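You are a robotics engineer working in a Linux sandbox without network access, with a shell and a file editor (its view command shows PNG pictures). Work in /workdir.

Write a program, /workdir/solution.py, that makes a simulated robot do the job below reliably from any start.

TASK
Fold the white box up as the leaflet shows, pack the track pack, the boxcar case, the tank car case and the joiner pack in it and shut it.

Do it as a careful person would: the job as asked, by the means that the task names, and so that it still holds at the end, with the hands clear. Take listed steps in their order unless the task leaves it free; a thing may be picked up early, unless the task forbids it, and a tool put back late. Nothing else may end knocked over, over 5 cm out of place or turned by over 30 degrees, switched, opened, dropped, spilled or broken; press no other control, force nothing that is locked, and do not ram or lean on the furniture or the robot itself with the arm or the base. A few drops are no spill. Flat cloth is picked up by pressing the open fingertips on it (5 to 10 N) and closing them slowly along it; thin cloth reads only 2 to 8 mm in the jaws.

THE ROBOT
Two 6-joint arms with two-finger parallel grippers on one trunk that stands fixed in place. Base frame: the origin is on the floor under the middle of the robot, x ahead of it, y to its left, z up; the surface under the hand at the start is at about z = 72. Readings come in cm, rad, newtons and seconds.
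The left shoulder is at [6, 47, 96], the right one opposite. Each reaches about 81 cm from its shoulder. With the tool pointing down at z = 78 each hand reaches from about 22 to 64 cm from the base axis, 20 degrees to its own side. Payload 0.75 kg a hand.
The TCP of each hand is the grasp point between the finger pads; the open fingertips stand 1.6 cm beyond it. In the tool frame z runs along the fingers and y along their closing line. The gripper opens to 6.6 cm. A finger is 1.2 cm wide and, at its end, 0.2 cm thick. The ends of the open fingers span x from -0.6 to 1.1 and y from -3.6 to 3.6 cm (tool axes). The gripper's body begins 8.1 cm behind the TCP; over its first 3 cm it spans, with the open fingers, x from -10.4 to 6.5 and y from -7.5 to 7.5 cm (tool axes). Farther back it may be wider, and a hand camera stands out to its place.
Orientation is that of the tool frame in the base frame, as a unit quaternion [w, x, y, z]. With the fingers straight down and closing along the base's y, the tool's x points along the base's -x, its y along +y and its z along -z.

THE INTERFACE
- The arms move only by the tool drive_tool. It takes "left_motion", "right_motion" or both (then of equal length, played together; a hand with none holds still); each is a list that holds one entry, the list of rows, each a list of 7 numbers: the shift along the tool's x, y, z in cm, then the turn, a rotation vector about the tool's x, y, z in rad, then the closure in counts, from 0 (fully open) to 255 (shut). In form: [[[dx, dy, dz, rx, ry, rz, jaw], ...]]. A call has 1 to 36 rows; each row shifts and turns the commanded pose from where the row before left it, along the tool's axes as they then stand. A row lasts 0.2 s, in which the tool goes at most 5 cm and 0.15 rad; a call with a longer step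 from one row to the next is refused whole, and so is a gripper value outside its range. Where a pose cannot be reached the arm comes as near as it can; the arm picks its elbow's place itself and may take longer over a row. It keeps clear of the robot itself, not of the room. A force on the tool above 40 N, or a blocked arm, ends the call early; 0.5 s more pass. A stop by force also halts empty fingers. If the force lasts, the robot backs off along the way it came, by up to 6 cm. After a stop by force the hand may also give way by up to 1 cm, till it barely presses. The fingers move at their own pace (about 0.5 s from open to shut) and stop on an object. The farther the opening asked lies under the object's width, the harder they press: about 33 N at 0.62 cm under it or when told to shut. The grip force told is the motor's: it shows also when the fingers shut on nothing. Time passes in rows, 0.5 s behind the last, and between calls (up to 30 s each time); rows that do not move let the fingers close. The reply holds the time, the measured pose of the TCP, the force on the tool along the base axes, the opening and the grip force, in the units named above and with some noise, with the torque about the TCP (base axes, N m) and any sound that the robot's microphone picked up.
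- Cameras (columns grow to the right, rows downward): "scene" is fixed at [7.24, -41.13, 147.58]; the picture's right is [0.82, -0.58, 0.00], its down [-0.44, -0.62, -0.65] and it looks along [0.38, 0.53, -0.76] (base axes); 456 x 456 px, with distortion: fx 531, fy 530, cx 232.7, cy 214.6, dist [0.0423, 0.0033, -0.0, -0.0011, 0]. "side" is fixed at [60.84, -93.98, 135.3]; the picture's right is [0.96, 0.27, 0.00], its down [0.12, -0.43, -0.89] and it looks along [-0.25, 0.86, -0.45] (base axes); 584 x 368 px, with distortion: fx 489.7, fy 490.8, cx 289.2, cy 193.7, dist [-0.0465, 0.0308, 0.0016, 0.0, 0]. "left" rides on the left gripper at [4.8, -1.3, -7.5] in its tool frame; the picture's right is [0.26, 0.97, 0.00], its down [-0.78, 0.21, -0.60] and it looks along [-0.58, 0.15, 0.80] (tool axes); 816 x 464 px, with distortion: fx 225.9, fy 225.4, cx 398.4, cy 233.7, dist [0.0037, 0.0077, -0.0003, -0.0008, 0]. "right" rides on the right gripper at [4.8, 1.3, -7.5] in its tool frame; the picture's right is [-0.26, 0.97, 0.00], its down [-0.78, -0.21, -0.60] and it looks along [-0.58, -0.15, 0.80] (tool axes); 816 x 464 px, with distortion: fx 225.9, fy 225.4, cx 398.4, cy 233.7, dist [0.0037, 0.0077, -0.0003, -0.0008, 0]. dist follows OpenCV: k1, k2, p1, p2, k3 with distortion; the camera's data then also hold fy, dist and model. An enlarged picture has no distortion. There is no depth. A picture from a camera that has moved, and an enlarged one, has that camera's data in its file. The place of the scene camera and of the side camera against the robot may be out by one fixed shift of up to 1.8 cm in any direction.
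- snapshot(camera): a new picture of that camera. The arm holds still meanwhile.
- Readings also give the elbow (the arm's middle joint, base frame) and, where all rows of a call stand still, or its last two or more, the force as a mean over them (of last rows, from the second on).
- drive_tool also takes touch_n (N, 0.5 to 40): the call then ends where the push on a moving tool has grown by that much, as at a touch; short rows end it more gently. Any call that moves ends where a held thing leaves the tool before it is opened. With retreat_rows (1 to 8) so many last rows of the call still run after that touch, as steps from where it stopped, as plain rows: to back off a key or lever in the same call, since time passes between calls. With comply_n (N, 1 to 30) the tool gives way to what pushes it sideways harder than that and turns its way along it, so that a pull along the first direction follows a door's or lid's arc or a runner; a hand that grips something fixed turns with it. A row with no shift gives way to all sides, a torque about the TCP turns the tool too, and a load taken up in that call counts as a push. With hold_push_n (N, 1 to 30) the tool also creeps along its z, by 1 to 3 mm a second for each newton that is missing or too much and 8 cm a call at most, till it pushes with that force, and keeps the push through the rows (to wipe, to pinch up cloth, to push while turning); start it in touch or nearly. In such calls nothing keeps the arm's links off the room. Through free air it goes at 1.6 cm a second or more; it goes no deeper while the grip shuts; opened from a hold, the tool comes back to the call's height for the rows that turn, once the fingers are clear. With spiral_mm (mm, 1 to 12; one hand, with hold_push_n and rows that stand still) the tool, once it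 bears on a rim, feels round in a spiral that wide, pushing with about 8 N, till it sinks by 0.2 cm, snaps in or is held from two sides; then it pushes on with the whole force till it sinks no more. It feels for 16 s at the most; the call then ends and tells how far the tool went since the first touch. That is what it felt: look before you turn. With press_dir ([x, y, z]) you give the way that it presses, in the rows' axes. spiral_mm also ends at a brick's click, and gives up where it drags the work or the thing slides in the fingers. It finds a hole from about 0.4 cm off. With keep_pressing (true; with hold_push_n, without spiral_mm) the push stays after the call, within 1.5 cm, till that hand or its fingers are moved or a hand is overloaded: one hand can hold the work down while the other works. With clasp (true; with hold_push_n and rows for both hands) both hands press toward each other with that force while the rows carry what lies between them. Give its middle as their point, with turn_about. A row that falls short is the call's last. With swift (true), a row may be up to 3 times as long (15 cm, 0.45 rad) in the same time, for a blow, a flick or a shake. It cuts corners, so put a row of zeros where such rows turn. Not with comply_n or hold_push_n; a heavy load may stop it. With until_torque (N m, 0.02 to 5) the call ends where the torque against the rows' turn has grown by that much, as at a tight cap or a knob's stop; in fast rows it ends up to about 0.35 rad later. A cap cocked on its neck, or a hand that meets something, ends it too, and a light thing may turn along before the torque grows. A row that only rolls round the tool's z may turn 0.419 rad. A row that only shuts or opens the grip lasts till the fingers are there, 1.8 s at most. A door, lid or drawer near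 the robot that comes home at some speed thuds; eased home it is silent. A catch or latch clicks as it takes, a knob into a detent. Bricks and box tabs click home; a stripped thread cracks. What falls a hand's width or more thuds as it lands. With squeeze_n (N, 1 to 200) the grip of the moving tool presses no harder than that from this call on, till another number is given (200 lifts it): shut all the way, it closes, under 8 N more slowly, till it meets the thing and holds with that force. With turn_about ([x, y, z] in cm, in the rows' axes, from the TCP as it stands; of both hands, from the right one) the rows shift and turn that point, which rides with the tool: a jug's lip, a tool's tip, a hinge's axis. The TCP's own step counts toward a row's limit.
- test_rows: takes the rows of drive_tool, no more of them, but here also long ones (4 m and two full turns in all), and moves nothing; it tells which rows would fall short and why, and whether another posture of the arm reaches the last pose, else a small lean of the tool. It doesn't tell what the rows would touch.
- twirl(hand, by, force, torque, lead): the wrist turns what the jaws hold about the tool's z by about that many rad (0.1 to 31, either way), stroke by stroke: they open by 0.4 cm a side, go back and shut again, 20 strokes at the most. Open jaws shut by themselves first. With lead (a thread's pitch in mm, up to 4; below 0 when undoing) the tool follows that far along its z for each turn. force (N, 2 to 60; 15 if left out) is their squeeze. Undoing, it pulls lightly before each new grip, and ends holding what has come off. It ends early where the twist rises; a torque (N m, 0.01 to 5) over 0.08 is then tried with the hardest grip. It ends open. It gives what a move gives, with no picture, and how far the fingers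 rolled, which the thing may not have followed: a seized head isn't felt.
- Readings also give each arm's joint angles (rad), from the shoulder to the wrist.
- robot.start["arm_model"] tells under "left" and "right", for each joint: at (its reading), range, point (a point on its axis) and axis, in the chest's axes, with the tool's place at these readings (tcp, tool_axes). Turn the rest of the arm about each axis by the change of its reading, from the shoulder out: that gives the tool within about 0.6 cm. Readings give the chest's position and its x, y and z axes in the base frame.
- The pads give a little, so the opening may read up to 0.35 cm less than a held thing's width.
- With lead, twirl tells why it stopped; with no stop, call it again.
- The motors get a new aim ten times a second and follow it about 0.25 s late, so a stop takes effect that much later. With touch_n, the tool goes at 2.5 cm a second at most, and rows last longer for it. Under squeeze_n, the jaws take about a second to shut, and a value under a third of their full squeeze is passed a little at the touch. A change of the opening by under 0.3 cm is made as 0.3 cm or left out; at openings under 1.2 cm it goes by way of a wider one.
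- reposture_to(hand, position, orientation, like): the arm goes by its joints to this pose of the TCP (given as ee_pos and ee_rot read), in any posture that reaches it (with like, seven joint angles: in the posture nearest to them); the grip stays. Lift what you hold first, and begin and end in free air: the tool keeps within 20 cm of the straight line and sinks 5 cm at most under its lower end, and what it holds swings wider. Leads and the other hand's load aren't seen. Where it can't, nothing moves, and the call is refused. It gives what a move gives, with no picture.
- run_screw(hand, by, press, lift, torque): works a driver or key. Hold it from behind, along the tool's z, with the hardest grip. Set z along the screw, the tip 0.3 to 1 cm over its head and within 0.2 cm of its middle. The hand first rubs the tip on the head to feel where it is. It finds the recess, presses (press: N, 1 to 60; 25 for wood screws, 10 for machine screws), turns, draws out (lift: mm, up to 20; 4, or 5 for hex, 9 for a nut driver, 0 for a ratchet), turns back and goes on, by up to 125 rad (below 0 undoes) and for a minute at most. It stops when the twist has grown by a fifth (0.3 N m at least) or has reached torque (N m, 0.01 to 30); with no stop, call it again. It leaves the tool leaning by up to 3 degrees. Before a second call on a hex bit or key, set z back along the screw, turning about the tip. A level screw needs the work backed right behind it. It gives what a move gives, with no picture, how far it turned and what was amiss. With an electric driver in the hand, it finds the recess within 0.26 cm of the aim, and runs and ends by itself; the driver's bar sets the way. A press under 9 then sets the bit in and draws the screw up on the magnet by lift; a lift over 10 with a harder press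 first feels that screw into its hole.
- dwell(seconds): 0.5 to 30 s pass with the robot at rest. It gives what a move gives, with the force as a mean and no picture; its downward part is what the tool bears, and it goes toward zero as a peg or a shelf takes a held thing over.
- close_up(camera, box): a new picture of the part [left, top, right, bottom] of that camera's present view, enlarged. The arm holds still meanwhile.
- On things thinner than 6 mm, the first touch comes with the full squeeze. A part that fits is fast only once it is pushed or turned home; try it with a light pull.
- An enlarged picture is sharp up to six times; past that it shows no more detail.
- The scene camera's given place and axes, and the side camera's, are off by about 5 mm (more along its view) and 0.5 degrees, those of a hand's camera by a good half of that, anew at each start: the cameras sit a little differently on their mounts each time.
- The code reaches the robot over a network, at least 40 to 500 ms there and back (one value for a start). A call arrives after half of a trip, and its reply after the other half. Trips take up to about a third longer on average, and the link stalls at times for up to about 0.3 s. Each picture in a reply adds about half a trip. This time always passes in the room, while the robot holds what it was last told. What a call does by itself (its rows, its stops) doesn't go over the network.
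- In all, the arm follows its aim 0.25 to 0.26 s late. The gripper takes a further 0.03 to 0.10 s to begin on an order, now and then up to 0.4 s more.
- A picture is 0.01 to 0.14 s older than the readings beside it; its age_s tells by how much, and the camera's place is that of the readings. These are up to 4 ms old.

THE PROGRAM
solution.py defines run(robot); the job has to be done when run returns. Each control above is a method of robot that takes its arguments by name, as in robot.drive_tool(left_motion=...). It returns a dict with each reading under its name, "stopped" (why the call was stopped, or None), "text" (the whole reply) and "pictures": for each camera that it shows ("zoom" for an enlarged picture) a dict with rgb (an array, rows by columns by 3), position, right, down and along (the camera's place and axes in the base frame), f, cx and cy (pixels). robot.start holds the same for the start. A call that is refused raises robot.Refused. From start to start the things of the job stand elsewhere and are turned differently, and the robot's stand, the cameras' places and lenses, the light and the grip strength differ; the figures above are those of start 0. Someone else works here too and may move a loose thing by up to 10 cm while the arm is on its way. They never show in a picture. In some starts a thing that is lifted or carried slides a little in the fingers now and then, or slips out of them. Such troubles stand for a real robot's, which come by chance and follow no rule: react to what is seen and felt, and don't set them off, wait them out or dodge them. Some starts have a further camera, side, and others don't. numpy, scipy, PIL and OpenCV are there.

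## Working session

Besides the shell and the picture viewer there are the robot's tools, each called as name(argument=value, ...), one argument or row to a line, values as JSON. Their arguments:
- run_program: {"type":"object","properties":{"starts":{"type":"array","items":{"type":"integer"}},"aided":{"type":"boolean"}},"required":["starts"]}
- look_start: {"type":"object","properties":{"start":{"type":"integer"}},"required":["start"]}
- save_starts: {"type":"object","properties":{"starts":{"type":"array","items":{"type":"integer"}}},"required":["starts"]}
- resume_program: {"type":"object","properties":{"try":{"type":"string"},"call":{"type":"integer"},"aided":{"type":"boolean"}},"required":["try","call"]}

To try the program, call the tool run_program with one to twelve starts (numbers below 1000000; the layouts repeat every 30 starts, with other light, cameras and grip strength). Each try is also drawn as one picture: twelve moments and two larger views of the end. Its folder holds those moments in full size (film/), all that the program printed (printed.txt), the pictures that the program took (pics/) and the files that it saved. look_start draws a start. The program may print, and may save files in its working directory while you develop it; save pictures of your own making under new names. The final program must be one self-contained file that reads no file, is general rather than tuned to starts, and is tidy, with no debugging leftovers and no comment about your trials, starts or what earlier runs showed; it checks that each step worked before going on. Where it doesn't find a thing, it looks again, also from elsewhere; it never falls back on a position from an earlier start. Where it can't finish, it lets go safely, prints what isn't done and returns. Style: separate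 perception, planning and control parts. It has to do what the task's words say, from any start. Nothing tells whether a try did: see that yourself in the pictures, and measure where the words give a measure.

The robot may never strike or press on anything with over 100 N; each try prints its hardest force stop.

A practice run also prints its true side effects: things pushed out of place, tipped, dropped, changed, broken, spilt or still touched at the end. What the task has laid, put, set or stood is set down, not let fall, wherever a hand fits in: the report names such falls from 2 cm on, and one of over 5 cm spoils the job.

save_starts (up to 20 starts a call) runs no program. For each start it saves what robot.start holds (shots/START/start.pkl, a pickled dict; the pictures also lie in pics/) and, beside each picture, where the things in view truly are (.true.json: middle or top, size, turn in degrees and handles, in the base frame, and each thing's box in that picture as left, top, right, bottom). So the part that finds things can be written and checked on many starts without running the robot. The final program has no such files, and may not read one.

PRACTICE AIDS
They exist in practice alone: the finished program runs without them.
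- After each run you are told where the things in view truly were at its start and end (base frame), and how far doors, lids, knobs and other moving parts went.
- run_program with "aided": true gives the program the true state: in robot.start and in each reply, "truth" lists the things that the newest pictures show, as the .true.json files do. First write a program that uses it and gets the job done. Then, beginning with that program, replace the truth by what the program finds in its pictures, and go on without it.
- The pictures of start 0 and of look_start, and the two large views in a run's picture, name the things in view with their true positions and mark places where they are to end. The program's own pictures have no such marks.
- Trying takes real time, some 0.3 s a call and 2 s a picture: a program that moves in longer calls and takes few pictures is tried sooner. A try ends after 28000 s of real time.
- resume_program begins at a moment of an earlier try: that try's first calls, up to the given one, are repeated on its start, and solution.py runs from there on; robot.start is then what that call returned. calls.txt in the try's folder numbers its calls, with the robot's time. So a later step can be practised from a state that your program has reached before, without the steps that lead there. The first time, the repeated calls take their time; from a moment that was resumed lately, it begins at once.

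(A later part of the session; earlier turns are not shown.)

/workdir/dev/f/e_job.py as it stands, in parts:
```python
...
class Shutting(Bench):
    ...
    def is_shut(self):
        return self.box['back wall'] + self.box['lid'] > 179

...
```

```bash
cd /workdir; for f in runs/06*/diag.txt runs/05[5-9]*/diag.txt; do awk -v f=$f '/== shut/{s=1} s&&/obs/&&/bw/{print f, $0}' $f; done 2>/dev/null | sed 's/runs.//; s/.diag.txt//' | cut -c1-190 | head -70
```

```text
063_start0 #918 t2362 obs 50 l 2 cpu5  x 32.5(+0.1) y 5.7(+0.0) yaw -5.2(+0.0) bw 89.3(-0.3) l 92.7(+1.0) {'lf': (88, 50)} 
063_start13 #915 t2707 obs 51 l 2 cpu4  x 36.0(-0.1) y 12.2(-0.0) yaw -11.2(+0.2) bw 87.8(-1.0) l 93.3(+1.9) {'rlw': (90, 100), 'lf': (87, 54)} 
063_start15 #888 t2247 obs 48 l 2 cpu4  x 38.6(+0.1) y 2.0(-0.0) yaw -9.3(+0.3) bw 87.8(-1.2) l 93.2(+2.1) {'lf': (87, 51)} 
063_start18 #1034 t2744 obs 59 l 2 cpu5  x 29.2(+0.2) y 14.3(-0.2) yaw -0.4(+0.8) bw 87.8(-0.2) l 94.1(+1.7) {'lf': (86, 55)} 
063_start20 #906 t2537 obs 50 l 2 cpu5  x 31.7(+0.2) y 13.0(-0.1) yaw -6.1(-0.1) bw 87.8(-0.6) l 93.3(+4.1) {'lf': (87, 51)} 
063_start24 #1135 t2882 obs 69 l 2 cpu4  x 37.4(-0.1) y 1.9(+0.0) yaw -15.3(+0.4) bw 88.6(-1.6) l 93.6(-0.8) {'lf': (86, 55), 'rlw': (95, 100)} 
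063_start9 #934 t2416 obs 49 l 2 cpu5  x 32.2(+0.1) y 10.3(-0.1) yaw -0.8(+0.2) bw 87.8(-1.2) l 94.3(+3.6) {'lf': (86, 51)} 
064_start32 #970 t2741 obs 53 r 2 cpu1  x 29.6(+0.0) y 14.3(+0.0) yaw 0.7(-0.2) {'bw': (35, 29), 'l': (7, 14)} 
064_start32 #1016 t2851 obs 54 l 2 cpu5  x 29.5(+0.2) y 14.5(-0.1) yaw 0.7(+0.0) bw 87.8(-0.7) l 94.1(+5.9) {'lf': (86, 54), 'rs': (90, 94)} 
064_start37 #882 t2431 obs 47 r 2 cpu1  x 40.5(-0.0) y 3.7(-0.2) yaw -3.4(-0.4) {'l': (7, 13), 'bw': (36, 31)} 
064_start37 #925 t2533 obs 48 l 2 cpu5  x 40.3(-0.1) y 3.7(-0.1) yaw -3.4(-0.6) bw 87.9(-1.1) l 93.9(+2.5) {'lf': (86, 50)} 
064_start51 #1036 t3127 obs 54 l 2 cpu3  x 29.4(-0.0) y 8.7(-0.1) yaw -4.6(+0.2) bw 87.8(-1.0) l 94.1(+2.4) {'lf': (86, 56)} 
066_start65 #987 t2920 obs 47 l 2 cpu5  x 37.8(+0.2) y 11.6(-0.4) yaw 6.1(+0.0) bw 87.4(-4.6) l 87.1(+5.4) {'rlw': (124, 98), 'lf': (90, 50)} 
066_start68 #878 t2935 obs 40 l 2 cpu5 BAD x 40.6(-0.1) y 3.4(-0.7) yaw -12.7(+0.6) bw 83.8(-10.4) l 59.7(+10.2) {'lf': (43, 23)} 
066_start68 #882 t2952 obs 41 l 2 cpu2 BAD x 40.6(+0.1) y 3.4(-0.8) yaw -12.7(+0.2) {'fw': (90, 95), 'bw': (84, 74), 'l': (60, 70), 'lf': (43, 23)} 
066_start68 #890 t2993 obs 42 r 2 cpu2 BAD x 40.6(-0.2) y 3.4(-0.7) yaw -12.7(+0.3) {'fw': (90, 95), 'bw': (84, 76), 'l': (60, 68), 'lf': (43, 24)} 
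066_start68 #916 t3087 obs 43 l 2 cpu7 BAD x 41.0(-0.1) y 3.7(-0.8) yaw -12.7(-0.2) bw 83.0(-10.2) l 56.6(+9.8) {'fw': (90, 96), 'lf': (43, 24)} 
066_start68 #929 t3155 obs 45 l 2 cpu1 BAD x 42.1(-0.1) y 5.6(-0.7) yaw -17.7(-0.1) {'fw': (90, 98), 'bw': (84, 74), 'l': (59, 70)} 
066_start68 #947 t3222 obs 47 l 2 cpu1 BAD x 43.3(-0.2) y 7.5(-0.8) yaw -22.7(-0.1) {'fw': (90, 98), 'bw': (84, 74), 'l': (59, 69), 'rlw': (96, 101)} 
066_start68 #965 t3302 obs 49 l 2 cpu1  x 44.5(-0.1) y 9.0(-0.4) yaw -27.7(+0.4) {'fw': (90, 94), 'bw': (84, 78), 'l': (60, 66), 'rlw': (96, 102)} 
066_start72 #956 t2729 obs 44 l 2 cpu5  x 32.4(+0.1) y 11.7(-0.3) yaw -1.6(+0.1) bw 87.4(-4.0) l 87.3(+4.5) {'lf': (91, 45)} 
066_start76 #1298 t3700 obs 64 l 2 cpu4  x 39.0(+0.1) y 12.5(-0.2) yaw 3.7(+0.7) bw 87.8(-0.6) l 94.3(+1.5) {'lf': (86, 54)} 
066_start77 #1566 t4535 obs 92 l 2 cpu4  x 32.9(-0.0) y 11.0(-0.1) yaw 2.1(-0.0) bw 88.7(-1.2) l 93.5(+3.2) {'lf': (86, 47)} 
066_start82 #1088 t3262 obs 49 l 2 cpu3  x 38.4(-0.1) y 12.2(-0.1) yaw 1.0(-0.9) bw 88.3(-2.9) l 93.8(+4.2) {'lf': (86, 53)} 
066_start88 #833 t2880 obs 41 l 2 cpu7  x 39.5(-0.1) y 3.7(-0.3) yaw -14.0(-0.7) bw 84.1(-3.1) l 61.0(+3.5)  
066_start88 #850 t2955 obs 43 r 4 cpu2  x 39.5(-0.1) y 3.7(-0.5) yaw -14.0(-0.5) {'l': (61, 66), 'bw': (84, 80)} 
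066_start88 #901 t3143 obs 44 l 4 cpu27  x 40.6(-0.1) y 4.7(+0.0) yaw -14.0(-0.9) bw 84.0(-0.5) l 60.5(+1.1)  
066_start88 #974 t3456 obs 48 l 6 cpu99 FAIL the box does not look as expected x 39.6(+0.8) y 3.1(+3.7) yaw -10.0(+1.2) bw 85.2(+2.8) l 66.5(+26.5) {'ls': (90, 94), 'lf': (-11, 55), 'llw': (
066_start88 #986 t3563 obs 49 l 6 cpu95 FAIL the box does not look as expected x 39.6(+0.8) y 3.1(+3.7) yaw -10.0(+1.2) bw 85.2(+2.8) l 66.5(+26.5) {'ls': (90, 94), 'lf': (-11, 55), 'llw': (
066_start88 #998 t3665 obs 50 l 6 cpu77  x 39.6(-0.0) y 3.1(-0.2) yaw -10.0(-0.2) bw 85.2(-2.3) l 66.5(+2.5) {'lf': (-11, 53), 'llw': (94, 99), 'rlw': (94, 101), 'wt': (95, 90), 'iw': (84, 9
066_start88 #1055 t3912 obs 52 l 6 cpu79 FAIL the box does not look as expected x 37.1(+2.4) y -5.3(+8.3) yaw 5.0(-14.9) bw 84.9(+3.1) l 65.1(+27.9) {'lf': (-63, 74), 'llw': (94, 99), 'rlw':
066_start88 #1063 t3971 obs 53 l 4 cpu33  x 37.1(-0.2) y -5.3(+0.0) yaw 5.0(+0.2) bw 84.9(-0.5) l 65.1(+1.1) {'lf': (-63, 106), 'llw': (94, 99), 'rlw': (94, 102), 'wt': (95, 90), 'iw': (84, 
066_start88 #1133 t4217 obs 56 l 4 cpu36  x 37.0(-0.1) y -5.9(-0.2) yaw 10.0(-0.7) bw 84.7(-0.9) l 64.2(+1.5) {'lf': (-66, 106), 'llw': (94, 100), 'rlw': (90, 102), 'wt': (95, 90)} 
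066_start88 #1209 t4463 obs 60 l 4 cpu15  x 37.0(-0.2) y -6.0(-0.1) yaw 10.0(-0.7) bw 84.8(-1.0) l 64.3(+1.4) {'lf': (-67, 106), 'llw': (94, 102), 'rlw': (90, 104), 'wt': (95, 90)} 
066_start88 #1286 t4703 obs 64 l 4 cpu22  x 37.0(-0.1) y -6.0(-0.1) yaw 10.0(-0.5) bw 84.5(-1.1) l 63.2(+1.7) {'lf': (-67, 106), 'llw': (94, 103), 'rlw': (90, 105), 'wt': (95, 90), 'lbe': (8
068_start101 #986 t2737 obs 41 l 2 cpu2  x 35.8(-0.0) y 12.0(-0.1) yaw 7.5(-0.1) bw 87.4(-0.7) l 87.3(+1.7) {'lf': (91, 51)} 
068_start101 #1036 t2873 obs 43 l 2 cpu2  x 36.0(-0.1) y 11.9(-0.0) yaw 8.5(-0.8) bw 87.4(-0.5) l 87.3(+1.4) {'lf': (91, 51)} 
068_start101 #1090 t3018 obs 45 l 2 cpu3  x 35.9(-0.1) y 11.6(-0.1) yaw 9.5(-0.3) bw 87.4(-0.6) l 87.3(+1.5) {'lf': (91, 51)} 
068_start101 #1143 t3159 obs 47 l 2 cpu2  x 35.9(-0.1) y 11.4(-0.1) yaw 10.5(+0.1) bw 87.4(-0.6) l 87.3(+1.6) {'lf': (91, 51)} 
068_start101 #1196 t3296 obs 49 l 2 cpu2  x 35.8(+0.1) y 11.0(-0.2) yaw 12.5(-0.2) bw 87.4(-2.1) l 87.3(+3.3) {'lf': (91, 51)} 
068_start104 #1129 t2952 obs 52 l 2 cpu3  x 33.8(-0.1) y 12.6(-0.1) yaw -8.3(+0.1) bw 89.2(-1.1) l 92.4(+2.7) {'lf': (88, 51)} 
068_start111 #1133 t2839 obs 47 l 2 cpu2  x 33.1(+0.1) y 8.0(-0.0) yaw 1.3(+0.1) bw 88.7(-0.9) l 93.5(+4.0)  
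068_start112 #1096 t3136 obs 47 l 2 cpu3 BAD x 36.8(-0.1) y 10.2(+0.1) yaw 10.3(-0.4) bw 87.8(-0.5) l 94.3(+8.0) {'lf': (86, 45)} 
068_start113 #971 t2560 obs 43 l 2 cpu2  x 40.4(-0.0) y 3.2(-0.1) yaw -9.6(-0.3) bw 87.8(-2.0) l 94.1(+4.6) {'lf': (86, 50)} 
068_start114 #1017 t2584 obs 45 l 4 cpu10  x 42.7(+0.1) y -2.2(+0.1) yaw -9.4(+0.7) bw 83.9(-0.1) l 60.0(+0.2) {'lf': (34, 47)} 
068_start114 #1088 t2779 obs 48 l 6 cpu27  x 42.8(+0.0) y -2.2(+0.0) yaw -9.4(+0.5) bw 84.2(-1.1) l 61.5(+1.2)  
068_start114 #1143 t2923 obs 51 l 2 cpu2  x 42.8(+0.2) y -2.4(+0.1) yaw -9.4(+0.2) bw 84.2(-1.2) l 61.5(+1.2) {'rlw': (90, 95), 'lf': (32, 36)} 
068_start114 #1201 t3072 obs 54 l 4 cpu12  x 42.9(+0.1) y -2.5(+0.1) yaw -10.4(+0.7) bw 84.2(-0.8) l 61.5(+0.9) {'rlw': (90, 96)} 
068_start114 #1263 t3255 obs 57 l 6 cpu48  x 43.0(+0.1) y -2.6(+0.1) yaw -10.4(+0.8) bw 84.2(-0.6) l 61.5(+0.8) {'rlw': (90, 97), 'llw': (97, 103)} 
068_start114 #1324 t3454 obs 60 l 6 cpu36 BAD x 42.9(+0.3) y -2.7(+1.7) yaw -9.4(+0.1) bw 84.4(+16.3) l 62.2(-16.2) {'rlw': (90, 99), 'fw': (90, 71), 'llw': (97, 103)} 
068_start114 #1333 t3490 obs 61 l 4 cpu7 BAD x 42.9(+0.3) y -2.7(+1.5) yaw -9.4(+0.1) {'ls': (89, 125), 'rlw': (90, 100), 'fw': (90, 73), 'bw': (84, 99), 'llw': (97, 103), 'l': (62, 48)} 
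068_start114 #1345 t3529 obs 62 r 4 cpu5 BAD x 42.9(+0.3) y -2.7(+1.3) yaw -9.4(+0.1) {'ls': (89, 125), 'rlw': (90, 100), 'fw': (90, 71), 'lf': (30, 35), 'bw': (84, 98), 'llw': (97, 104), 'l
068_start114 #1394 t3650 obs 63 l 4 cpu12  x 43.0(+0.1) y -1.5(-0.3) yaw -9.4(+0.1) bw 84.4(-6.1) l 62.2(+6.1) {'ls': (89, 125), 'rlw': (90, 100), 'fw': (90, 72), 'llw': (97, 104)} 
068_start114 #1398 t3662 obs 64 l 2 cpu1  x 43.0(+0.1) y -1.5(-0.3) yaw -9.4(+0.5) {'ls': (89, 125), 'rlw': (90, 101), 'fw': (90, 75), 'bw': (84, 78), 'llw': (97, 104), 'l': (62, 69)} 
068_start114 #1406 t3688 obs 65 r 2 cpu1 BAD x 43.0(+0.1) y -1.5(-0.6) yaw -9.4(+0.4) {'ls': (89, 126), 'rlw': (90, 101), 'fw': (90, 94), 'bw': (84, 78), 'llw': (97, 104), 'l': (62, 69)} 
068_start114 #1454 t3836 obs 66 l 6 cpu34  x 43.1(+0.1) y -2.3(+0.2) yaw -10.4(+0.9) bw 84.4(-0.5) l 62.1(+0.7) {'ls': (89, 125), 'rlw': (90, 102), 'fw': (90, 94), 'llw': (97, 105)} 
068_start114 #1518 t4031 obs 69 l 6 cpu39  x 43.1(+0.1) y -2.7(+0.2) yaw -10.4(+0.8) bw 84.4(-0.6) l 62.2(+0.5) {'ls': (89, 125), 'rlw': (90, 103), 'fw': (90, 94), 'llw': (97, 107)} 
068_start116 #943 t2300 obs 40 l 2 cpu3  x 39.8(+0.0) y -0.4(-0.1) yaw -9.9(+0.2) bw 88.3(-2.7) l 93.2(+5.9) {'lf': (87, 51)} 
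068_start119 #930 t2501 obs 38 l 2 cpu3  x 32.1(+0.1) y 15.2(-0.2) yaw 5.1(+0.2) bw 9.9(-2.3) l 5.6(+2.3)  
068_start119 #967 t2601 obs 40 l 2 cpu3  x 31.2(+0.2) y 15.6(-0.2) yaw 7.1(+0.1) bw 10.0(-3.3) l 5.7(+4.4)  
068_start119 #1009 t2719 obs 43 l 2 cpu5 BAD x 31.4(+0.0) y 15.7(-0.2) yaw 7.1(+0.4) bw 10.0(-8.0) l 5.7(+11.3)  
068_start119 #1028 t2774 obs 44 l 4 cpu5  x 31.5(+0.1) y 14.9(-0.2) yaw 7.1(+0.3) {'l': (6, 16), 'bw': (10, 2)} 
068_start119 #1048 t2830 obs 45 l 2 cpu2  x 31.3(+0.2) y 16.0(-0.1) yaw 7.1(+0.5) bw 10.0(-2.0) l 5.8(+1.3)  
068_start119 #1087 t2945 obs 48 l 2 cpu3  x 31.4(+0.1) y 15.7(-0.1) yaw 7.1(+0.5) bw 9.9(-2.9) l 5.9(+2.0)  
068_start119 #1128 t3069 obs 51 l 2 cpu3  x 31.4(+0.2) y 15.6(-0.1) yaw 6.1(+0.9) bw 10.0(-3.1) l 6.0(+2.3)  
068_start119 #1164 t3171 obs 53 l 2 cpu3  x 31.2(+0.1) y 15.6(-0.1) yaw 7.1(+0.1) bw 10.4(-2.7) l 6.0(+4.6)  
068_start119 #1195 t3258 obs 55 l 2 cpu5  x 31.4(+0.1) y 15.7(-0.1) yaw 6.1(+0.6) bw 10.5(-2.0) l 6.0(+2.3)  
068_start91 #1036 t2658 obs 45 l 2 cpu2  x 37.4(-0.1) y 3.3(+0.1) yaw -3.5(+0.4) bw 88.9(-0.6) l 93.2(+1.1) {'lf': (87, 46)} 
068_start93 #1016 t2591 obs 44 l 2 cpu3  x 28.6(+0.0) y 12.7(-0.1) yaw -0.5(+0.3) bw 87.8(-1.8) l 94.1(+2.4) {'lf': (86, 48), 'lfe': (90, 94)} 
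```

```bash
cd /workdir; sed -i "s/self.box\['lid'\] > 179/self.box['lid'] > 178/" dev/f/e_job.py; dev/mk2.sh; export OMP_NUM_THREADS=1; (python3 tools/sim.py 14 -v > /tmp/a.txt 2>&1 & python3 tools/sim.py 29 -v > /tmp/b.txt 2>&1; wait); grep -v "^   obs" /tmp/a.txt /tmp/b.txt | cut -c1-170
```

```text
/tmp/a.txt:LAYOUT 14
/tmp/a.txt:   room 6 17.5 16.4 90.0 89.5 [55.2 39.5  3.5] [55.35 39.    4.  ]
/tmp/a.txt:survey robot 192 cpu 33 [ 31.1  34.8 -16. ]
/tmp/a.txt:make_room robot 73 cpu 4 [ 31.5  34.8 -15.2]
/tmp/a.txt:   shift [ 31.5  34.8 -15.2] [ 27.5   22.5  -15.19]
/tmp/a.txt:   shift [ 28.4  22.2 -13.3] [ 27.5   24.   -13.33]
/tmp/a.txt:   !! raise_flapright side links-room left 2.3
/tmp/a.txt:raise_flapright side robot 324 cpu 17 [ 27.5  23.5 -13.2]
/tmp/a.txt:   shift [ 27.5  23.5 -13.2] [41.5 34.  15. ]
/tmp/a.txt:raise_flapleft side robot 217 cpu 19 [41.2 33.2 12.6]
/tmp/a.txt:   shift [41.2 33.2 12.6] [40. 28. 10.]
/tmp/a.txt:   shift [40.1 27.9  6. ] [36.5 30.5 -7.5]
/tmp/a.txt:   shift [36.6 30.  -7. ] [36.5 30.5 -7.5]
/tmp/a.txt:   shift [36.2 30.6 -8.4] [36.5 24.  -7.5]
/tmp/a.txt:fold_ears robot 367 cpu 63 [36.2 23.6 -7.9]
/tmp/a.txt:fold_front robot 71 cpu 9 [31.3 13.4 -6.3]
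/tmp/a.txt:   shift [31.3 13.4 -6.3] [46. 16. 25.]
/tmp/a.txt:raise_flapright lid wing robot 169 cpu 15 [45.3 15.1 25.1]
/tmp/a.txt:   shift [45.3 15.1 25.1] [46. 14. 20.]
/tmp/a.txt:raise_flapleft lid wing robot 139 cpu 15 [46.7 13.5 19. ]
/tmp/a.txt:raise_flaplid flap robot 110 cpu 8 [46.6 12.  17.7]
/tmp/a.txt:   shift [46.6 12.  17.7] [ 33.   13.5 -10. ]
/tmp/a.txt:raise_back robot 127 cpu 20 [32.7 14.1 -9.7]
/tmp/a.txt:   carry track right 30 0 1.2 1.2 [-5.03 -0.03]
/tmp/a.txt:   carry boxca right 30 0 1.7 1.5 [-0.19 -1.68]
/tmp/a.txt:   RELAY tank  right -52 0 2.0 [47. -9. 67.] [ 43.  -6. 112.] 0.6
/tmp/a.txt:   carry tank  left -30 0 1.5 1.5 [ 4.9  -1.67]
/tmp/a.txt:   carry joine left 15 0 2.0 2.0 [2.4  5.14]
/tmp/a.txt:   shift [32.1 13.8 -4.2] [ 33.   13.5 -10. ]
/tmp/a.txt:carry joiner pack robot 304 cpu 51 [ 33.4  13.7 -10.9]
/tmp/a.txt:shut robot 109 cpu 5 [ 33.2  13.8 -10.8]
/tmp/a.txt:undone [] robot 2261 calls 620 pics 198 cpu 263
/tmp/b.txt:LAYOUT 29
/tmp/b.txt:survey robot 203 cpu 34 [42.7 32.1 -0. ]
/tmp/b.txt:make_room robot 74 cpu 6 [42.6 32.3  1.1]
/tmp/b.txt:   shift [42.6 32.3  1.1] [44.5  26.    1.07]
/tmp/b.txt:raise_flapright side robot 246 cpu 12 [45.4 24.9  5.4]
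/tmp/b.txt:raise_flapleft side robot 164 cpu 11 [45.1 24.6  7.1]
/tmp/b.txt:   shift [45.1 24.6  7.1] [41.5 28.  -5. ]
/tmp/b.txt:   shift [41.9 28.  -3.4] [ 42.  25. -25.]
/tmp/b.txt:fold_ears robot 303 cpu 27 [ 42.1  24.8 -24.5]
/tmp/b.txt:   shift [ 42.1  24.8 -24.5] [34. 28.  0.]
/tmp/b.txt:fold_front robot 100 cpu 11 [35.1 14.9  7.9]
/tmp/b.txt:   shift [35.1 14.9  7.9] [ 34.  26. -40.]
/tmp/b.txt:raise_flapright lid wing robot 185 cpu 19 [ 33.2  25.2 -38.6]
/tmp/b.txt:raise_flapleft lid wing robot 131 cpu 8 [ 32.5  24.7 -36.7]
/tmp/b.txt:   shift [ 31.7  24.3 -36.8] [ 35.5  24.  -35. ]
/tmp/b.txt:raise_flaplid flap robot 114 cpu 16 [ 35.9  24.  -32.5]
/tmp/b.txt:   shift [ 35.9  24.  -32.5] [33.  14.5 -7.5]
/tmp/b.txt:raise_back robot 129 cpu 16 [33.3 14.7 -4.7]
/tmp/b.txt:   shift [33.3 14.7 -4.7] [33.  14.   7.5]
/tmp/b.txt:   RELAY track right 15 0 2.0 [36. -7. 49.] [  56.  -16. -131.] 0.0
/tmp/b.txt:   carry track right 30 0 1.4 1.4 [-5.03 -0.03]
/tmp/b.txt:   carry boxca right 30 8 0.8 0.8 [-0.04 -1.68]
/tmp/b.txt:   RELAY tank  right -15 0 2.3 [ 42. -12.  43.] [ 38.  -9. -69.] 0.6
/tmp/b.txt:   carry tank  left -30 0 1.6 1.5 [ 4.91 -1.47]
/tmp/b.txt:   carry joine left 0 0 1.9 1.9 [2.4  5.21]
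/tmp/b.txt:carry joiner pack robot 363 cpu 53 [32.8 13.3  7.8]
/tmp/b.txt:shut robot 101 cpu 5 [32.9 13.2  7.4]
/tmp/b.txt:undone [] robot 2170 calls 603 pics 190 cpu 221
```

```bash
cd /workdir; cat dev/f/a_geometry.py; python3 -m pyflakes solution.py 2>&1 | head
```

```text
"""Folds the white mailer box, packs the four packs into it and shuts it.

Lengths are in cm, forces in N and the angles of creases in degrees. Points are given in the base frame, but with
z counted from the table top. A hand's pose is that of the point between its fingertips.

Parts: geometry (arms, box), perception (hand cameras), planning (poses, places), control (arms), the job's steps.
"""
import collections
import contextlib
import copy
import functools
import itertools
import re

import cv2
import numpy as np
from scipy import ndimage
from scipy.spatial.transform import Rotation

# ======================================================================================================================
# Geometry
# ======================================================================================================================

X, Y, Z = np.eye(3)
TABLE = 72.0 * Z
TIP = 1.6
OPEN = 6.59
DOWN = np.diag([-1.0, 1.0, -1.0])


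class Trouble(Exception):
    """A move or a look did not go as planned."""


def sind(angle):
    return np.sin(np.radians(angle))


def cosd(angle):
    return np.cos(np.radians(angle))


def unit(v):
    return np.asarray(v, float) / np.linalg.norm(v)


def cross(a, b):
    return np.array([a[1] * b[2] - a[2] * b[1], a[2] * b[0] - a[0] * b[2], a[0] * b[1] - a[1] * b[0]], float)


def rotation(vector):
    return cv2.Rodrigues(np.asarray(vector, float))[0]


def turn(axis, angle):
    return rotation(np.radians(angle) * np.asarray(axis, float))


def rotvec(R):
    return Rotation.from_matrix(R).as_rotvec()


def heading(v):
    return np.degrees(np.arctan2(v[1], v[0]))


def tool(closing, along=-Z):
    """Orientation of a hand whose fingers point along `along` and close along `closing`."""
    z = unit(along)
    y = unit(closing - z * (closing @ z))
    return np.stack([cross(y, z), y, z], 1)


def steps(start, end, size):
    """Values from just after `start` to `end`, at most `size` apart."""
    return np.linspace(start, end, max(1, int(np.ceil(abs(end - start) / size))) + 1)[1:]


def grid(*axes):
    return np.stack(np.meshgrid(*axes, indexing='ij'), -1).reshape(-1, len(axes))


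def piecewise(function, rows, size=500):
    """A function of many rows, worked out for some of them at a time to spare memory."""
    return np.concatenate([function(some) for some in np.array_split(rows, len(rows) // size + 1)])


class Kinematics:
    """One arm: waist, shoulder, elbow and a spherical wrist. Joint angles are always those that the arm reads."""

    JOINTS = [0, 1, 3, 4, 5, 6]

    def __init__(self, model, chest):
        at, points = np.array(model['at'])[self.JOINTS], np.array(model['point'])[self.JOINTS] + chest
        self.range = np.array(model['range'])[self.JOINTS]
        self.shoulder, self.lean, self.offsets = points[1], np.eye(3), np.zeros(6)
        self.sign = np.sign(model['axis'][0][2])
        self.upper, self.fore = np.linalg.norm(points[2] - points[1]), np.linalg.norm(points[4] - points[2])
        self.hand = np.linalg.norm(np.array(model['tcp']) + chest - points[4]) + TIP
        self.crook = np.arccos((points[2] - points[1])[2] / self.upper) - at[1]
        self.range[2], self.range[4, 0] = (self.crook + 0.15, 2.78), 0.2

    def skewed(self, offsets, shift, lean):
        """The same arm with its joints' zeros off, and its base shifted and leaning."""
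        arm = copy.copy(self)
        arm.offsets, arm.shoulder, arm.lean = offsets, self.shoulder + shift, rotation([*lean, 0])
        return arm

    def chain(self, q):
        """The hand's pose, and a point on each joint's axis with that axis."""
        q, spin = q + self.offsets, Z * self.sign
        waist = self.lean @ rotation(spin * q[0])
        fore = waist @ rotation(Y * (q[1] + q[2]))
        rolled = fore @ rotation(spin * q[3])
        R = rolled @ rotation(Y * q[4]) @ rotation(spin * q[5])
        elbow = self.shoulder + self.upper * (waist @ rotation(Y * (q[1] + self.crook)))[:, 2]
        wrist = elbow + self.fore * fore[:, 2]
        points = np.array([self.shoulder, self.shoulder, elbow, wrist, wrist, wrist])
        axes = np.array([spin, waist[:, 1], waist[:, 1], fore @ spin, rolled[:, 1], R @ spin])
        return wrist + self.hand * R[:, 2], R, points, axes

    def forward(self, q):
        return self.chain(q)[:2]

    def inverse(self, p, R):
        """Joint angles with the elbow up, for one pose or a stack of them; nan where out of reach."""
        d, R = (p - self.hand * R[..., 2] - self.shoulder) @ self.lean, self.lean.T @ R
        r = np.linalg.norm(d, axis=-1)
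        azimuth, dip = np.arctan2(d[..., 1], d[..., 0]), np.arccos(d[..., 2] / r)
        with np.errstate(invalid='ignore'):
            up = dip - np.arccos((r * r + self.upper ** 2 - self.fore ** 2) / (2 * r * self.upper))
            fore = dip + np.arccos((r * r + self.fore ** 2 - self.upper ** 2) / (2 * r * self.fore))
        ca, sa, cf, sf = (a[..., None] for a in (np.cos(azimuth), np.sin(azimuth), np.cos(fore), np.sin(fore)))
        out = ca * R[..., 0, :] + sa * R[..., 1, :]
        wx, wy, wz = cf * out - sf * R[..., 2, :], ca * R[..., 1, :] - sa * R[..., 0, :], sf * out + cf * R[..., 2, :]
        return np.stack([self.sign * azimuth, up - self.crook, fore - up + self.crook,
                         self.sign * np.arctan2(wy[..., 2], wx[..., 2]), np.arccos(np.clip(wz[..., 2], -1, 1)),
                         self.sign * np.arctan2(wz[..., 1], -wz[..., 0])], -1) - self.offsets

    def margin(self, q):
        """How far the joints are from their limits, from the stretched elbow and from the straight wrist."""
        return np.nan_to_num(np.minimum(q - self.range[:, 0], self.range[:, 1] - q).min(-1), nan=-1.0)

    def slack(self, q):
        """How much farther the arm could stretch."""
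        return np.nan_to_num((self.upper + self.fore) * (0.9995 - np.cos((q[..., 2] - self.crook) / 2)))


def mirror(outline):
    return [(-u, v) for u, v in outline]


def both(half):
    return half + mirror(half)[::-1]


# The blank: u runs across it, v toward the lid. Each panel: its parent, a point on its crease, the way from the
# crease out over the panel, and its outline.
SIDE = [(9.1, -8.22), (14.35, -8.22), (14.35, 8.22), (9.1, 8.22)]
FRONT_EAR = [(9.37, -8.22), (14.2, -8.22), (14.2, -12.3), (13.2, -14.3), (9.37, -14.3)]
BACK_EAR = [(9.37, 8.22), (14.2, 8.22), (14.2, 12.0), (13.2, 13.9), (9.37, 13.9)]
WING = [(8.8, 14.1), (9.8, 14.4), (10.7, 15.0), (12.0, 16.5), (13.45, 19.0), (13.45, 27.85), (8.8, 29.6)]
PANELS = {
    'floor': (None, (0, 0), (1, 0), both([(9.1, -8.45), (9.1, 8.45)])),
    'right side': ('floor', (9.1, 0), (1, 0), SIDE),
    'left side': ('floor', (-9.1, 0), (-1, 0), mirror(SIDE)),
    'right front ear': ('right side', (11.8, -8.22), (0, -1), FRONT_EAR),
    'left front ear': ('left side', (-11.8, -8.22), (0, -1), mirror(FRONT_EAR)),
    'right back ear': ('right side', (11.8, 8.22), (0, 1), BACK_EAR),
    'left back ear': ('left side', (-11.8, 8.22), (0, 1), mirror(BACK_EAR)),
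    'front wall': ('floor', (0, -8.45), (0, -1), both([(9.22, -8.45), (9.22, -13.65)])),
    'wall top': ('front wall', (0, -13.65), (0, -1), both([(8.93, -13.65), (8.93, -14.13)])),
    'inner wall': ('wall top', (0, -14.13), (0, -1),
                   both([(8.9, -14.13), (8.6, -19.28), (6.8, -19.28), (6.6, -19.47), (3.5, -19.47), (3.3, -19.28)])),
    'back wall': ('floor', (0, 8.45), (0, 1), both([(9.22, 8.45), (9.22, 13.69)])),
    'lid': ('back wall', (0, 13.69), (0, 1), both([(8.8, 13.69), (8.8, 30.0)])),
    'right lid wing': ('lid', (8.8, 23), (1, 0), WING),
    'left lid wing': ('lid', (-8.8, 23), (-1, 0), mirror(WING)),
    'lid flap': ('lid', (0, 30.0), (0, 1), both([(8.55, 30.0), (7.3, 34.6)])),
}
HALF_CARD, FLOOR = 0.08, 0.16


class Box:
    """The box's place (x, y, yaw) and the angle of each crease, all reached by name."""

    def __init__(self, x=0.0, y=0.0, yaw=0.0, state=None):
        self.state = {**dict.fromkeys(PANELS, 0.0), **(state or {}), 'x': x, 'y': y, 'yaw': yaw}
        self.R, self.origin, self.frames = turn(Z, yaw), np.array([x, y, 0.0]), {}

    def __getitem__(self, name):
        return self.state[name]

    @property
    def place(self):
        return np.array([self['x'], self['y'], self['yaw']])

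    def but(self, changes):
        state = {**self.state, **changes}
        return Box(state['x'], state['y'], state['yaw'], state)

    def moved(self, place):
        return Box(*place, self.state)

    def at(self, u, v, z=0.0):
        return self.origin + self.R @ [u, v, z]

    def local(self, points):
        return (points - self.origin) @ self.R

    def frame(self, name):
        """Rotation and shift that take the flat blank's coordinates of a panel to where it is now."""
        if name not in self.frames:
            parent, pivot, out, _ = PANELS[name]
            if parent is None:
                self.frames[name] = self.R, self.at(0, 0, HALF_CARD)
            else:
                (R, t), crease = self.frame(parent), np.array([*pivot, 0.0])
                fold = turn([out[1], -out[0], 0], self[name])
                self.frames[name] = R @ fold, t + R @ (crease - fold @ crease)
        return self.frames[name]

    def on(self, name, u, v, off=0.0):
        """A point of a panel, `off` from its middle plane toward the inside of the box."""
        R, t = self.frame(name)
        return t + R @ [u, v, off]

    def corners(self):
        return np.array([self.on(name, *point) for name, panel in PANELS.items() for point in panel[3]])
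python3.13: No module named pyflakes
```

```bash
cd /workdir; sed -n 1,430p dev/f/b_perception.py
```

```text
# ======================================================================================================================
# Perception
# ======================================================================================================================

FINGER = np.array([(0.9, 0, 0), (-0.2, 0, 0), (0.9, 0.25, 0), (-0.2, 0.25, 0), (2.6, 0.2, -7.2), (-2.4, 0.2, -7.2),
                   (-3, 0.2, -9.5), (2.8, 3.0, -6.0), (1.8, 6, -7.2), (-2.6, 8, -9)])
PLACE = ('x', 'y', 'yaw')
FLAPS = {name: (-45 if 'ear' in name else -3, 120)
         for name in PANELS if name not in ('floor', 'wall top', 'inner wall')}


class Eye:
    """A hand camera, and what it has taught about its arm.

    The values: six joint offsets, shift (3) and lean (2) of the arm's base, shift (3) and turn (3) of the camera.
    """

    SPREAD = np.r_[np.radians([2, 2, 2, 3, 3, 3]), [0.2] * 3, np.radians([0.3] * 2), [0.3] * 3, np.radians([0.4] * 3)]

    def __init__(self, nominal, picture, p, R):
        position, axes = self.told(picture)
        self.nominal, self.mount = nominal, (R.T @ (position - p), R.T @ axes)
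        self.grey = np.full(3, 128.0)
        self.learn(0 * self.SPREAD)

    def learn(self, values):
        self.values, self.kin = values, self.nominal.skewed(values[:6], values[6:9], values[9:11])
        self.seat = self.mount[0] + values[11:14], rotation(values[14:]) @ self.mount[1]

    @staticmethod
    def told(picture):
        axes = np.stack([picture['right'], picture['down'], picture['along']], 1)
        return picture['position'] - TABLE, Rotation.from_matrix(axes).as_matrix()

    def joints(self, picture):
        """The joint angles at which a picture was taken."""
        position, axes = self.told(picture)
        R = axes @ self.mount[1].T
        return self.nominal.inverse(position - R @ self.mount[0], R)

    def camera(self, q):
        p, R = self.kin.forward(q)
        return p + R @ self.seat[0], R @ self.seat[1]


class View:
    """One picture of a hand camera: its log brightness, its warmth of colour and where the fingers hide it."""

    def __init__(self, picture, eye, width):
        self.eye, self.q = eye, eye.joints(picture)
        self.lens = {key: value for key, value in picture.items() if key != 'rgb'}
        rgb = cv2.GaussianBlur(picture['rgb'].astype(np.float32), (0, 0), 0.8)
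        self.rgb, self.light = rgb.round().astype(np.uint8), np.log(rgb.mean(2) + 5)
        self.warmth = cv2.GaussianBlur(np.log((rgb[..., 0] + 15) / (rgb[..., 2] + 15)), (0, 0), 1.0)
        hidden = np.zeros(self.light.shape, np.uint8)
        for side in (1, -1):
            pixels = self.project((FINGER + [0, width / 2, 0]) * [1, side, 1], eye.seat)
            cv2.fillConvexPoly(hidden, cv2.convexHull(pixels.clip(-3000, 3000).astype(np.int32)), 1)
        self.hidden = cv2.dilate(hidden, np.ones((13, 13), np.uint8)) > 0
        self.hidden[[0, -1]] = self.hidden[:, [0, -1]] = True
        self.free = ~self.hidden & (cv2.erode(self.light, np.ones((3, 3), np.uint8)) > np.log(50))
        self.shake = np.zeros(6)

    def masked(self, image):
        """The image with nan where the fingers or other black things are."""
        return np.where(self.free, image, np.nan)

    def broad(self):
        return self.masked(cv2.GaussianBlur(self.light, (0, 0), 2.0))

    def camera(self, shake=None):
        (position, axes), shake = self.eye.camera(self.q), self.shake if shake is None else shake
        return position + shake[:3], rotation(shake[3:]) @ axes

    def project(self, points, camera):
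        d, lens = (points - camera[0]) @ camera[1], self.lens
        depth = np.maximum(d[..., 2], 0.01)
        x, y = np.clip(d[..., 0] / depth, -9, 9), np.clip(d[..., 1] / depth, -9, 9)
        k1, k2, p1, p2, k3 = lens.get('dist', np.zeros(5))
        r2 = np.minimum(x * x + y * y, 6)
        gain = 1 + r2 * (k1 + r2 * (k2 + r2 * k3))
        x, y = x * gain + 2 * p1 * x * y + p2 * (r2 + 2 * x * x), y * gain + p1 * (r2 + 2 * y * y) + 2 * p2 * x * y
        return np.stack([lens['cx'] + lens['f'] * x, lens['cy'] + lens.get('fy', lens['f']) * y], -1)

    @staticmethod
    def pick(image, pixels):
        """The image's values at the nearest pixels."""
        return image[tuple((pixels[..., 1 - k] + 0.5).clip(0, image.shape[k] - 1).astype(int) for k in (0, 1))]

    @staticmethod
    def blend(image, pixels):
        """The image's values between pixels, for a two-dimensional array of them."""
        if not pixels.size:
            return np.zeros(pixels.shape[:2])
        return cv2.remap(image, pixels.astype(np.float32), None, cv2.INTER_LINEAR, borderMode=cv2.BORDER_REPLICATE)


def border_samples(spacing=0.6):
    """Points along every panel's border: the panel's number, the point and the way out of the panel."""
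    samples = []
    for number, (_, _, _, outline) in enumerate(PANELS.values()):
        corners = np.c_[outline, np.zeros(len(outline))]
        sense = np.sign(np.cross(corners, np.roll(corners, -1, 0))[:, 2].sum())
        for a, b in zip(corners, np.roll(corners, -1, 0)):
            count = int(np.linalg.norm(b - a) / spacing)
            samples += [(number, a + (b - a) * (i + 0.5) / count, sense * cross(unit(b - a), Z)) for i in range(count)]
    return [np.array(column) for column in zip(*samples)]


def panel_map():
    """The flat blank as a raster of panel numbers, 20 cells to the cm, with its origin in the middle."""
    cells = np.full((1600, 1600), 255, np.uint8)
    for number, (_, _, _, outline) in enumerate(PANELS.values()):
        cv2.fillPoly(cells, [np.round(np.array(outline) * 20 + 800).astype(np.int32)], number)
    return cells


BORDER_PANEL, BORDER_POINT, BORDER_OUT = border_samples()
PANEL_MAP = panel_map()
RIM = View.pick(PANEL_MAP, (BORDER_POINT + 0.9 * BORDER_OUT)[:, :2] * 20 + 800) == 255


def frames(box):
    return [np.array(column) for column in zip(*map(box.frame, PANELS))]


def cast(box, origin, points):
    """For each panel and each ray from `origin` through a point: how far beyond that point they meet, or inf."""
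    R, t = frames(box)
    start, end = np.einsum('ki,kij->kj', origin - t, R)[:, None], (points - t[:, None]) @ R
    share = start[..., 2] / (start[..., 2] - end[..., 2] + 1e-9)
    met = View.pick(PANEL_MAP, (start + share[..., None] * (end - start))[..., :2] * 20 + 800)
    hit = (met == np.arange(len(PANELS))[:, None]) & (share > 0)
    return np.where(hit, (share - 1) * np.linalg.norm(points - origin, axis=1), np.inf)


def border(box, local=BORDER_POINT, panel=BORDER_PANEL):
    R, t = frames(box)
    return t[panel] + np.einsum('nij,nj->ni', R[panel], local)


def family(names):
    """Which points of the border belong to these panels or to those that hang on them."""
    members = set(names)
    for name, (parent, *_) in PANELS.items():
        members |= {name} if parent in members else set()
    return np.array([name in members for name in PANELS])[BORDER_PANEL]


def buried(box):
    """Which points of the border lie inside the doubled front wall or under the shut lid."""
    names = [name for name in ('right front ear', 'left front ear') if min(box[name], box['wall top']) > 60]
    if box['back wall'] + box['lid'] > 170:
        names += ['right back ear', 'left back ear', 'right lid wing', 'left lid wing', 'lid flap']
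    return family(names)


class Edges:
    """The points of the box's borders that should show as edges in a view.

    A cut edge that is turned to the camera shows as a thin brown line (`cut`). Other edges show as steps: `sign` is 1
    where the card should be lighter than what lies beyond it, -1 where darker and 0 where that is open. Hollow creases
    show too softly to be of use. Distances across an edge count in grains: a pixel from afar, a millimetre from near.
    """

    def __init__(self, box, view, anywhere=False):
        camera, (R, t) = view.camera(), frames(box)
        face = np.sign(((camera[0] - t) * R[..., 2]).sum(1))
        normals, out = R[..., 2] * face[:, None], np.einsum('nij,nj->ni', R[BORDER_PANEL], BORDER_OUT)
        normal, sight = normals[BORDER_PANEL], camera[0] - border(box)
        distance = np.linalg.norm(sight, axis=1)
        sight, along = sight / distance[:, None], np.cross(out, normal)
        facing, cut = (normal * sight).sum(1), RIM & ((out * sight).sum(1) > 0.3) & (np.abs(normal[:, 2]) < 0.9)
        local = BORDER_POINT + HALF_CARD * (np.where(RIM, 0.6 * ~cut, 1) * face[BORDER_PANEL])[:, None] * Z
        local += HALF_CARD * ~RIM[:, None] * BORDER_OUT
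        points, outward = border(box, local), np.cross(sight, along)
        outward *= np.sign((outward * out).sum(1, keepdims=True)) / np.linalg.norm(outward, axis=1, keepdims=True)
        shown = (anywhere | view.pick(view.free, view.project(points, camera))) & ~buried(box)
        index = np.flatnonzero(shown & ((facing > 0.12) | cut))
        behind = cast(box, camera[0], (points + 0.3 * outward)[index])
        beyond, gap = normals[behind.argmin(0)], behind.min(0, initial=np.inf)
        hollow = (gap < 1.5) & ((beyond * out[index]).sum(1) < 0.5)
        keep = (cast(box, camera[0], (points - 0.1 * outward)[index]).min(0, initial=np.inf) > -0.5) & (gap > -0.5)
        keep &= cut[index] | np.isinf(gap) | ~hollow & ((normal[index] * beyond).sum(1) < cosd(30))
        step = (normal[index, 2] - np.where(np.isinf(gap), 0.1, beyond[:, 2]))[keep]
        self.view, self.index, self.sign = view, index[keep], np.sign(step) * (np.abs(step) > 0.45)
        self.local, self.out, self.cut, points = (a[self.index] for a in (local, outward, cut, points))
        self.pixels = view.project(points, camera)
        self.along = view.project(points + 0.2 * along[self.index], camera) - self.pixels
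        length = np.linalg.norm(self.along, axis=1) + 1e-9
        across = self.along[:, ::-1] * [1, -1] / length[:, None]
        ahead = ((view.project(points + 0.05 * self.out, camera) - self.pixels) * across).sum(1)
        self.across, self.weight = across * np.where(ahead < 0, -1, 1)[:, None], np.minimum(0.75 * length, 1)
        self.grain = np.hypot(0.8, 0.07 * view.lens['f'] / distance[self.index])

    def points(self, box):
        return border(box, self.local, BORDER_PANEL[self.index])

    def strength(self, offsets):
        """How much like its edge the picture looks at these offsets (half a grain apart) from each point."""
        lines = self.pixels[:, None] + offsets[:, None] * (self.across * self.grain[:, None])[:, None]
        light, warmth = (sum(self.view.blend(image, lines + k * self.along[:, None]) for k in (-1, 0, 1)) / 3
                         for image in (self.view.light, self.view.warmth))
        free, pale = self.view.pick(self.view.free, lines), light - 1.5 * warmth
        drop = (light + 0.5 * warmth)[:, 2:-6] - (light + 0.5 * warmth)[:, 6:-2]
        step = np.where(self.sign[:, None] == 0, 0.6 * np.abs(drop), self.sign[:, None] * drop)
        line = np.minimum(pale[:, :-8], pale[:, 8:]) - pale[:, 4:-4]
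        line = 1.5 * line.clip(0) + 0.3 * np.abs(drop)
        return np.where(self.cut[:, None], line, step) * (free[:, 2:-6] & free[:, 6:-2])

    def match(self, reach):
        """Looks up to `reach` grains to either side of each point for the edge."""
        offsets = np.arange(-reach - 3, reach + 3.1, 0.5)
        strength, offsets = self.strength(offsets), offsets[4:-4]
        peaks = (strength[:, 1:-1] >= strength[:, :-2]) & (strength[:, 1:-1] > strength[:, 2:])
        merit = np.minimum(strength[:, 1:-1], 0.3) * peaks / (1 + (offsets[1:-1] / reach) ** 2)
        rows, best = np.arange(len(strength)), merit.argmax(1) + 1
        a, b, c = (strength[rows, best + k] for k in (-1, 0, 1))
        self.merit, self.offset = merit.max(1), offsets[best] + 0.25 * (a - c) / np.minimum(a - 2 * b + c, -1e-6)
        self.found = self.merit > 0.05
        self.agreeing = self.found & (np.abs(self.offset) < 1.6)
        return self

    def offsets(self, box, camera):
        """By how many grains the points move across their edges with another box or camera."""
        return ((self.view.project(self.points(box), camera) - self.pixels) * self.across).sum(1) / self.grain

    def errors(self, box, camera):
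        return ((self.offsets(box, camera) - self.offset) * np.sqrt(self.weight))[self.found]

    def support(self):
        return (self.weight * (np.minimum(self.merit / 0.12, 1) - 0.4)).sum()

    def convincing(self):
        return self.agreeing.sum() > 25 and self.agreeing.mean() > 0.55


def descend(errors, start, prior, spread, scale, rounds=3):
    """Robust least squares: makes the errors (pixels) small, with the values held to `prior` by their `spread`."""
    x = np.array(start, float)
    e = errors(x)
    J = np.stack([(errors(x + d) - e) * 1000 for d in np.diag(spread) / 1000], 1)
    away = begin = (x - prior) / spread
    for _ in range(2 * rounds):
        weights = 0.3 / (1 + ((e + J @ (away - begin)) / scale) ** 2)
        away = np.linalg.solve(J.T * weights @ J + np.eye(len(x)), J.T * weights @ (J @ begin - e))
    return prior + away * spread


def flat_outline():
    return BORDER_POINT[RIM][::2], BORDER_OUT[RIM][::2]


def placed(points, places):
    """Points of the box's frame at each of many places."""
    (u, v, z), (x, y, yaw) = points.T, places.T[..., None]
    c, s = cosd(yaw), sind(yaw)
    return np.stack([x + c * u - s * v, y + s * u + c * v, z + 0 * c], -1).astype(np.float32)


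def contrast(view, image, inner, outer, places, height=0.0):
    """For each place, by how much the image is higher at the inner points than at the outer ones (1 each at most).

    Round the top of a thing with a height, an outer point is taken at its foot wherever its side shows.
    """
    camera = [part.astype(np.float32) for part in view.camera()]

    def scores(some):
        inside, outside = placed(inner, some), placed(outer, some)
        if height:
            outside[..., 2] -= height * (((outside - inside) * (camera[0] - outside)).sum(-1) > 0)
        a, b = (view.pick(image, view.project(points, camera)) for points in (inside, outside))
        return np.nansum(np.clip(a - b, -1, 1), 1)

    return piecewise(scores, places)


def around(place, span, size):
    return place + grid(*(np.arange(-a, a + b / 2, b) for a, b in zip(span, size)))


def align(box, view):
    """The edges that match once the view has been shifted and turned to fit the box."""
    for reach in (12, 9, 6, 4, 3, 3):
        edges = Edges(box, view).match(reach)
        view.shake = descend(lambda x: edges.errors(box, view.camera(x)), view.shake, np.zeros(6),
                             np.r_[1, 1, 1, 0.06, 0.06, 0.06], reach / 4)
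    edges = Edges(box, view).match(3)
    view.shake = np.zeros(6)
    return edges


def find_blank(views):
    """The flat blank's rough place, and its edges as matched in each view."""
    axes = np.arange(22, 64, 1.5), np.arange(-10, 52, 1.5), np.arange(-60, 61, 4.0)
    places, (points, out) = grid(*axes), flat_outline()
    scores = [contrast(view, view.broad() / 0.3, points - out, points + out, places) for view in views]
    cubes = [score.reshape([len(axis) for axis in axes]) for score in scores]
    best = places[sum(ndimage.maximum_filter(cube, size) for cube in cubes for size in ((7, 7, 5), 3)).argmax()]
    near = (np.abs(places - best) <= [7.5, 7.5, 12]).all(1)
    return Box(*best), [align(Box(*places[near][score[near].argmax()]), view) for view, score in zip(views, scores)]


def relocate(box, views, loose):
    """The box at the place, anywhere near its last one, where its settled panels stand out best from the table."""
    places, scores = around(box.place, (13.5, 13.5, 45), (1.5, 1.5, 5)), 0
    for view in views:
        edges = Edges(box, view, anywhere=True)
        use = (edges.sign > 0) & ~family(loose)[edges.index]
        points, out = box.local(edges.points(box))[use][::2], (edges.out @ box.R)[use][::2]
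        scores = scores + contrast(view, view.broad() / 0.3, points - 1.2 * out, points + 1.2 * out, places)
    return box.moved(places[scores.argmax()])


def locate(box, views, loose):
    """The box at the place, close to its last one, that fits the edges of its settled panels best."""
    changes, offsets = around(0, (2.4, 2.4, 7), (0.2, 0.2, 0.7)).astype(np.float32), np.arange(-42, 42.1, 0.5)
    scores = -1.5 * np.linalg.norm(changes * [1, 1, 0.3], axis=1)
    for view in views:
        edges = Edges(box, view)
        use = np.flatnonzero(~family(loose)[edges.index])
        if len(use):
            slopes = [edges.offsets(box.moved(box.place + 0.1 * d), view.camera()) * 10 for d in np.eye(3)]
            merit = (edges.strength(offsets) / 0.15).clip(0, 1)
            merit = ndimage.uniform_filter1d(ndimage.maximum_filter1d(merit, 5), 3)
            merit = (merit - merit.mean(1, keepdims=True)) * edges.weight[:, None]
            for k in use:
                scores += merit[k].take((changes @ [2 * slope[k] for slope in slopes] + 80.5).astype(int), mode='clip')
    return box.moved(box.place + changes[scores.argmax()])


def refine(box, views, spreads, reaches):
    """Fits the box's place and some creases (a dict of name to leeway) to the edges near where they are expected."""
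    keys = [*PLACE, *spreads]
    spread = np.r_[0.5, 0.5, 2, list(spreads.values()), np.tile([0.0015] * 3, len(views))]
    x = prior = np.r_[[box[key] for key in keys], np.zeros(3 * len(views))]

    def errors(x):
        shape, shakes = box.but(dict(zip(keys, x))), x[len(keys):].reshape(-1, 3)
        return np.concatenate([edges.errors(shape, edges.view.camera(np.r_[0, 0, 0, shake]))
                               for edges, shake in zip(matches, shakes)])

    for reach in reaches:
        matches = [Edges(box, view).match(reach) for view in views]
        x = descend(errors, x, prior, spread, reach / 4)
        box = box.but(dict(zip(keys, x)))
    return box


def support(box, views, reach):
    return sum(Edges(box, view).match(reach).support() for view in views)


def scan(box, views, ranges):
    """The box with these creases at the angles, within their ranges, that the views bear out best."""
    size, reach = (3.0, 2.5) if len(ranges) == 1 else (5.0, 6)
    tries = grid(*(np.arange(low, high + 1, size) for low, high in ranges.values()))
    scores, shapes = np.array([support(box.but(dict(zip(ranges, angles))), views, reach) for angles in tries]), []
    for _ in range(3):
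        best = tries[scores.argmax()]
        scores[np.abs(tries - best).max(1) < 1.5 * size] = -np.inf
        shapes.append(refine(box.but(dict(zip(ranges, best))), views, dict.fromkeys(ranges, 6), (reach + 1, 3)))
    return max(shapes, key=lambda shape: support(shape, views, 2))


class Evidence:
    """How far some views bear out a box."""

    def __init__(self, box, views):
        matches = [Edges(box, view).match(2) for view in views]
        self.index, weight, sign, cut, out, self.agreeing = (
            np.concatenate([getattr(edges, key) for edges in matches])
            for key in ('index', 'weight', 'sign', 'cut', 'out', 'agreeing'))
        self.weight = weight * np.where(cut | (sign > 0), 1, 0.3)
        self.direction = np.abs(out @ box.R[:, :2]).argmax(1)

    def tally(self, part):
        return self.weight[part] @ self.agreeing[part], self.weight[part].sum()

    def of(self, name):
        """How much is found of the borders that move with a crease, and how much of them is expected to show."""
        return self.tally(family([name])[self.index])

    def confirms(self, name):
        found, expected = self.of(name)
        return found > 0.4 * expected + 1.5

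    def denies(self, name):
        found, expected = self.of(name)
        return found < 0.35 * expected - 2

    def share(self):
        """The share of the expected edges that are found: along u or along v, whichever is less."""
        tallies = [self.tally(self.direction == k) for k in (0, 1)]
        return min((found + 1) / (expected + 4) for found, expected in tallies)


def track(box, views, groups, wide=False):
    """Finds the box again. Each of the groups is a dict of creases that may have moved, with their ranges.

    Any other panel that is not where it was is looked for as well.
    """
    loose = [name for ranges in groups for name in ranges]
    if wide:
        box = relocate(box, views, loose)
    box = locate(box, views, loose)
    for ranges in groups + groups[:-1]:
        box = scan(box, views, ranges)
    leeway = {**{name: 2 for name in FLAPS if abs(box[name]) > 5}, **dict.fromkeys(loose, 6)}
    box = refine(box, views, leeway, (4, 3))
    evidence = Evidence(box, views)
    for name in filter(evidence.denies, FLAPS):
        shape = scan(box, views, {name: FLAPS[name]})
        if Evidence(shape, views).confirms(name) and support(shape, views, 2) > support(box, views, 2) + 6:
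            box = shape
    return refine(box, views, leeway, (2,))


def likeness(box, view):
    """The share of the box's edges that one view shows where they are expected, give or take a few millimetres."""
    fit = refine(box, [view], {}, (6, 3))
    return Evidence(fit, [view]).share() * (np.abs((fit.place - box.place) * [1, 1, 0.3]).max() < 0.7)


def calibrate(box, matches, eyes, scales):
    """Fits the flat blank's place and both eyes' values to the matched edges."""
    def adopt(x):
        for eye, values in zip(eyes, np.split(x[3:], len(eyes))):
            eye.learn(values)
        return Box(*x[:3])
```

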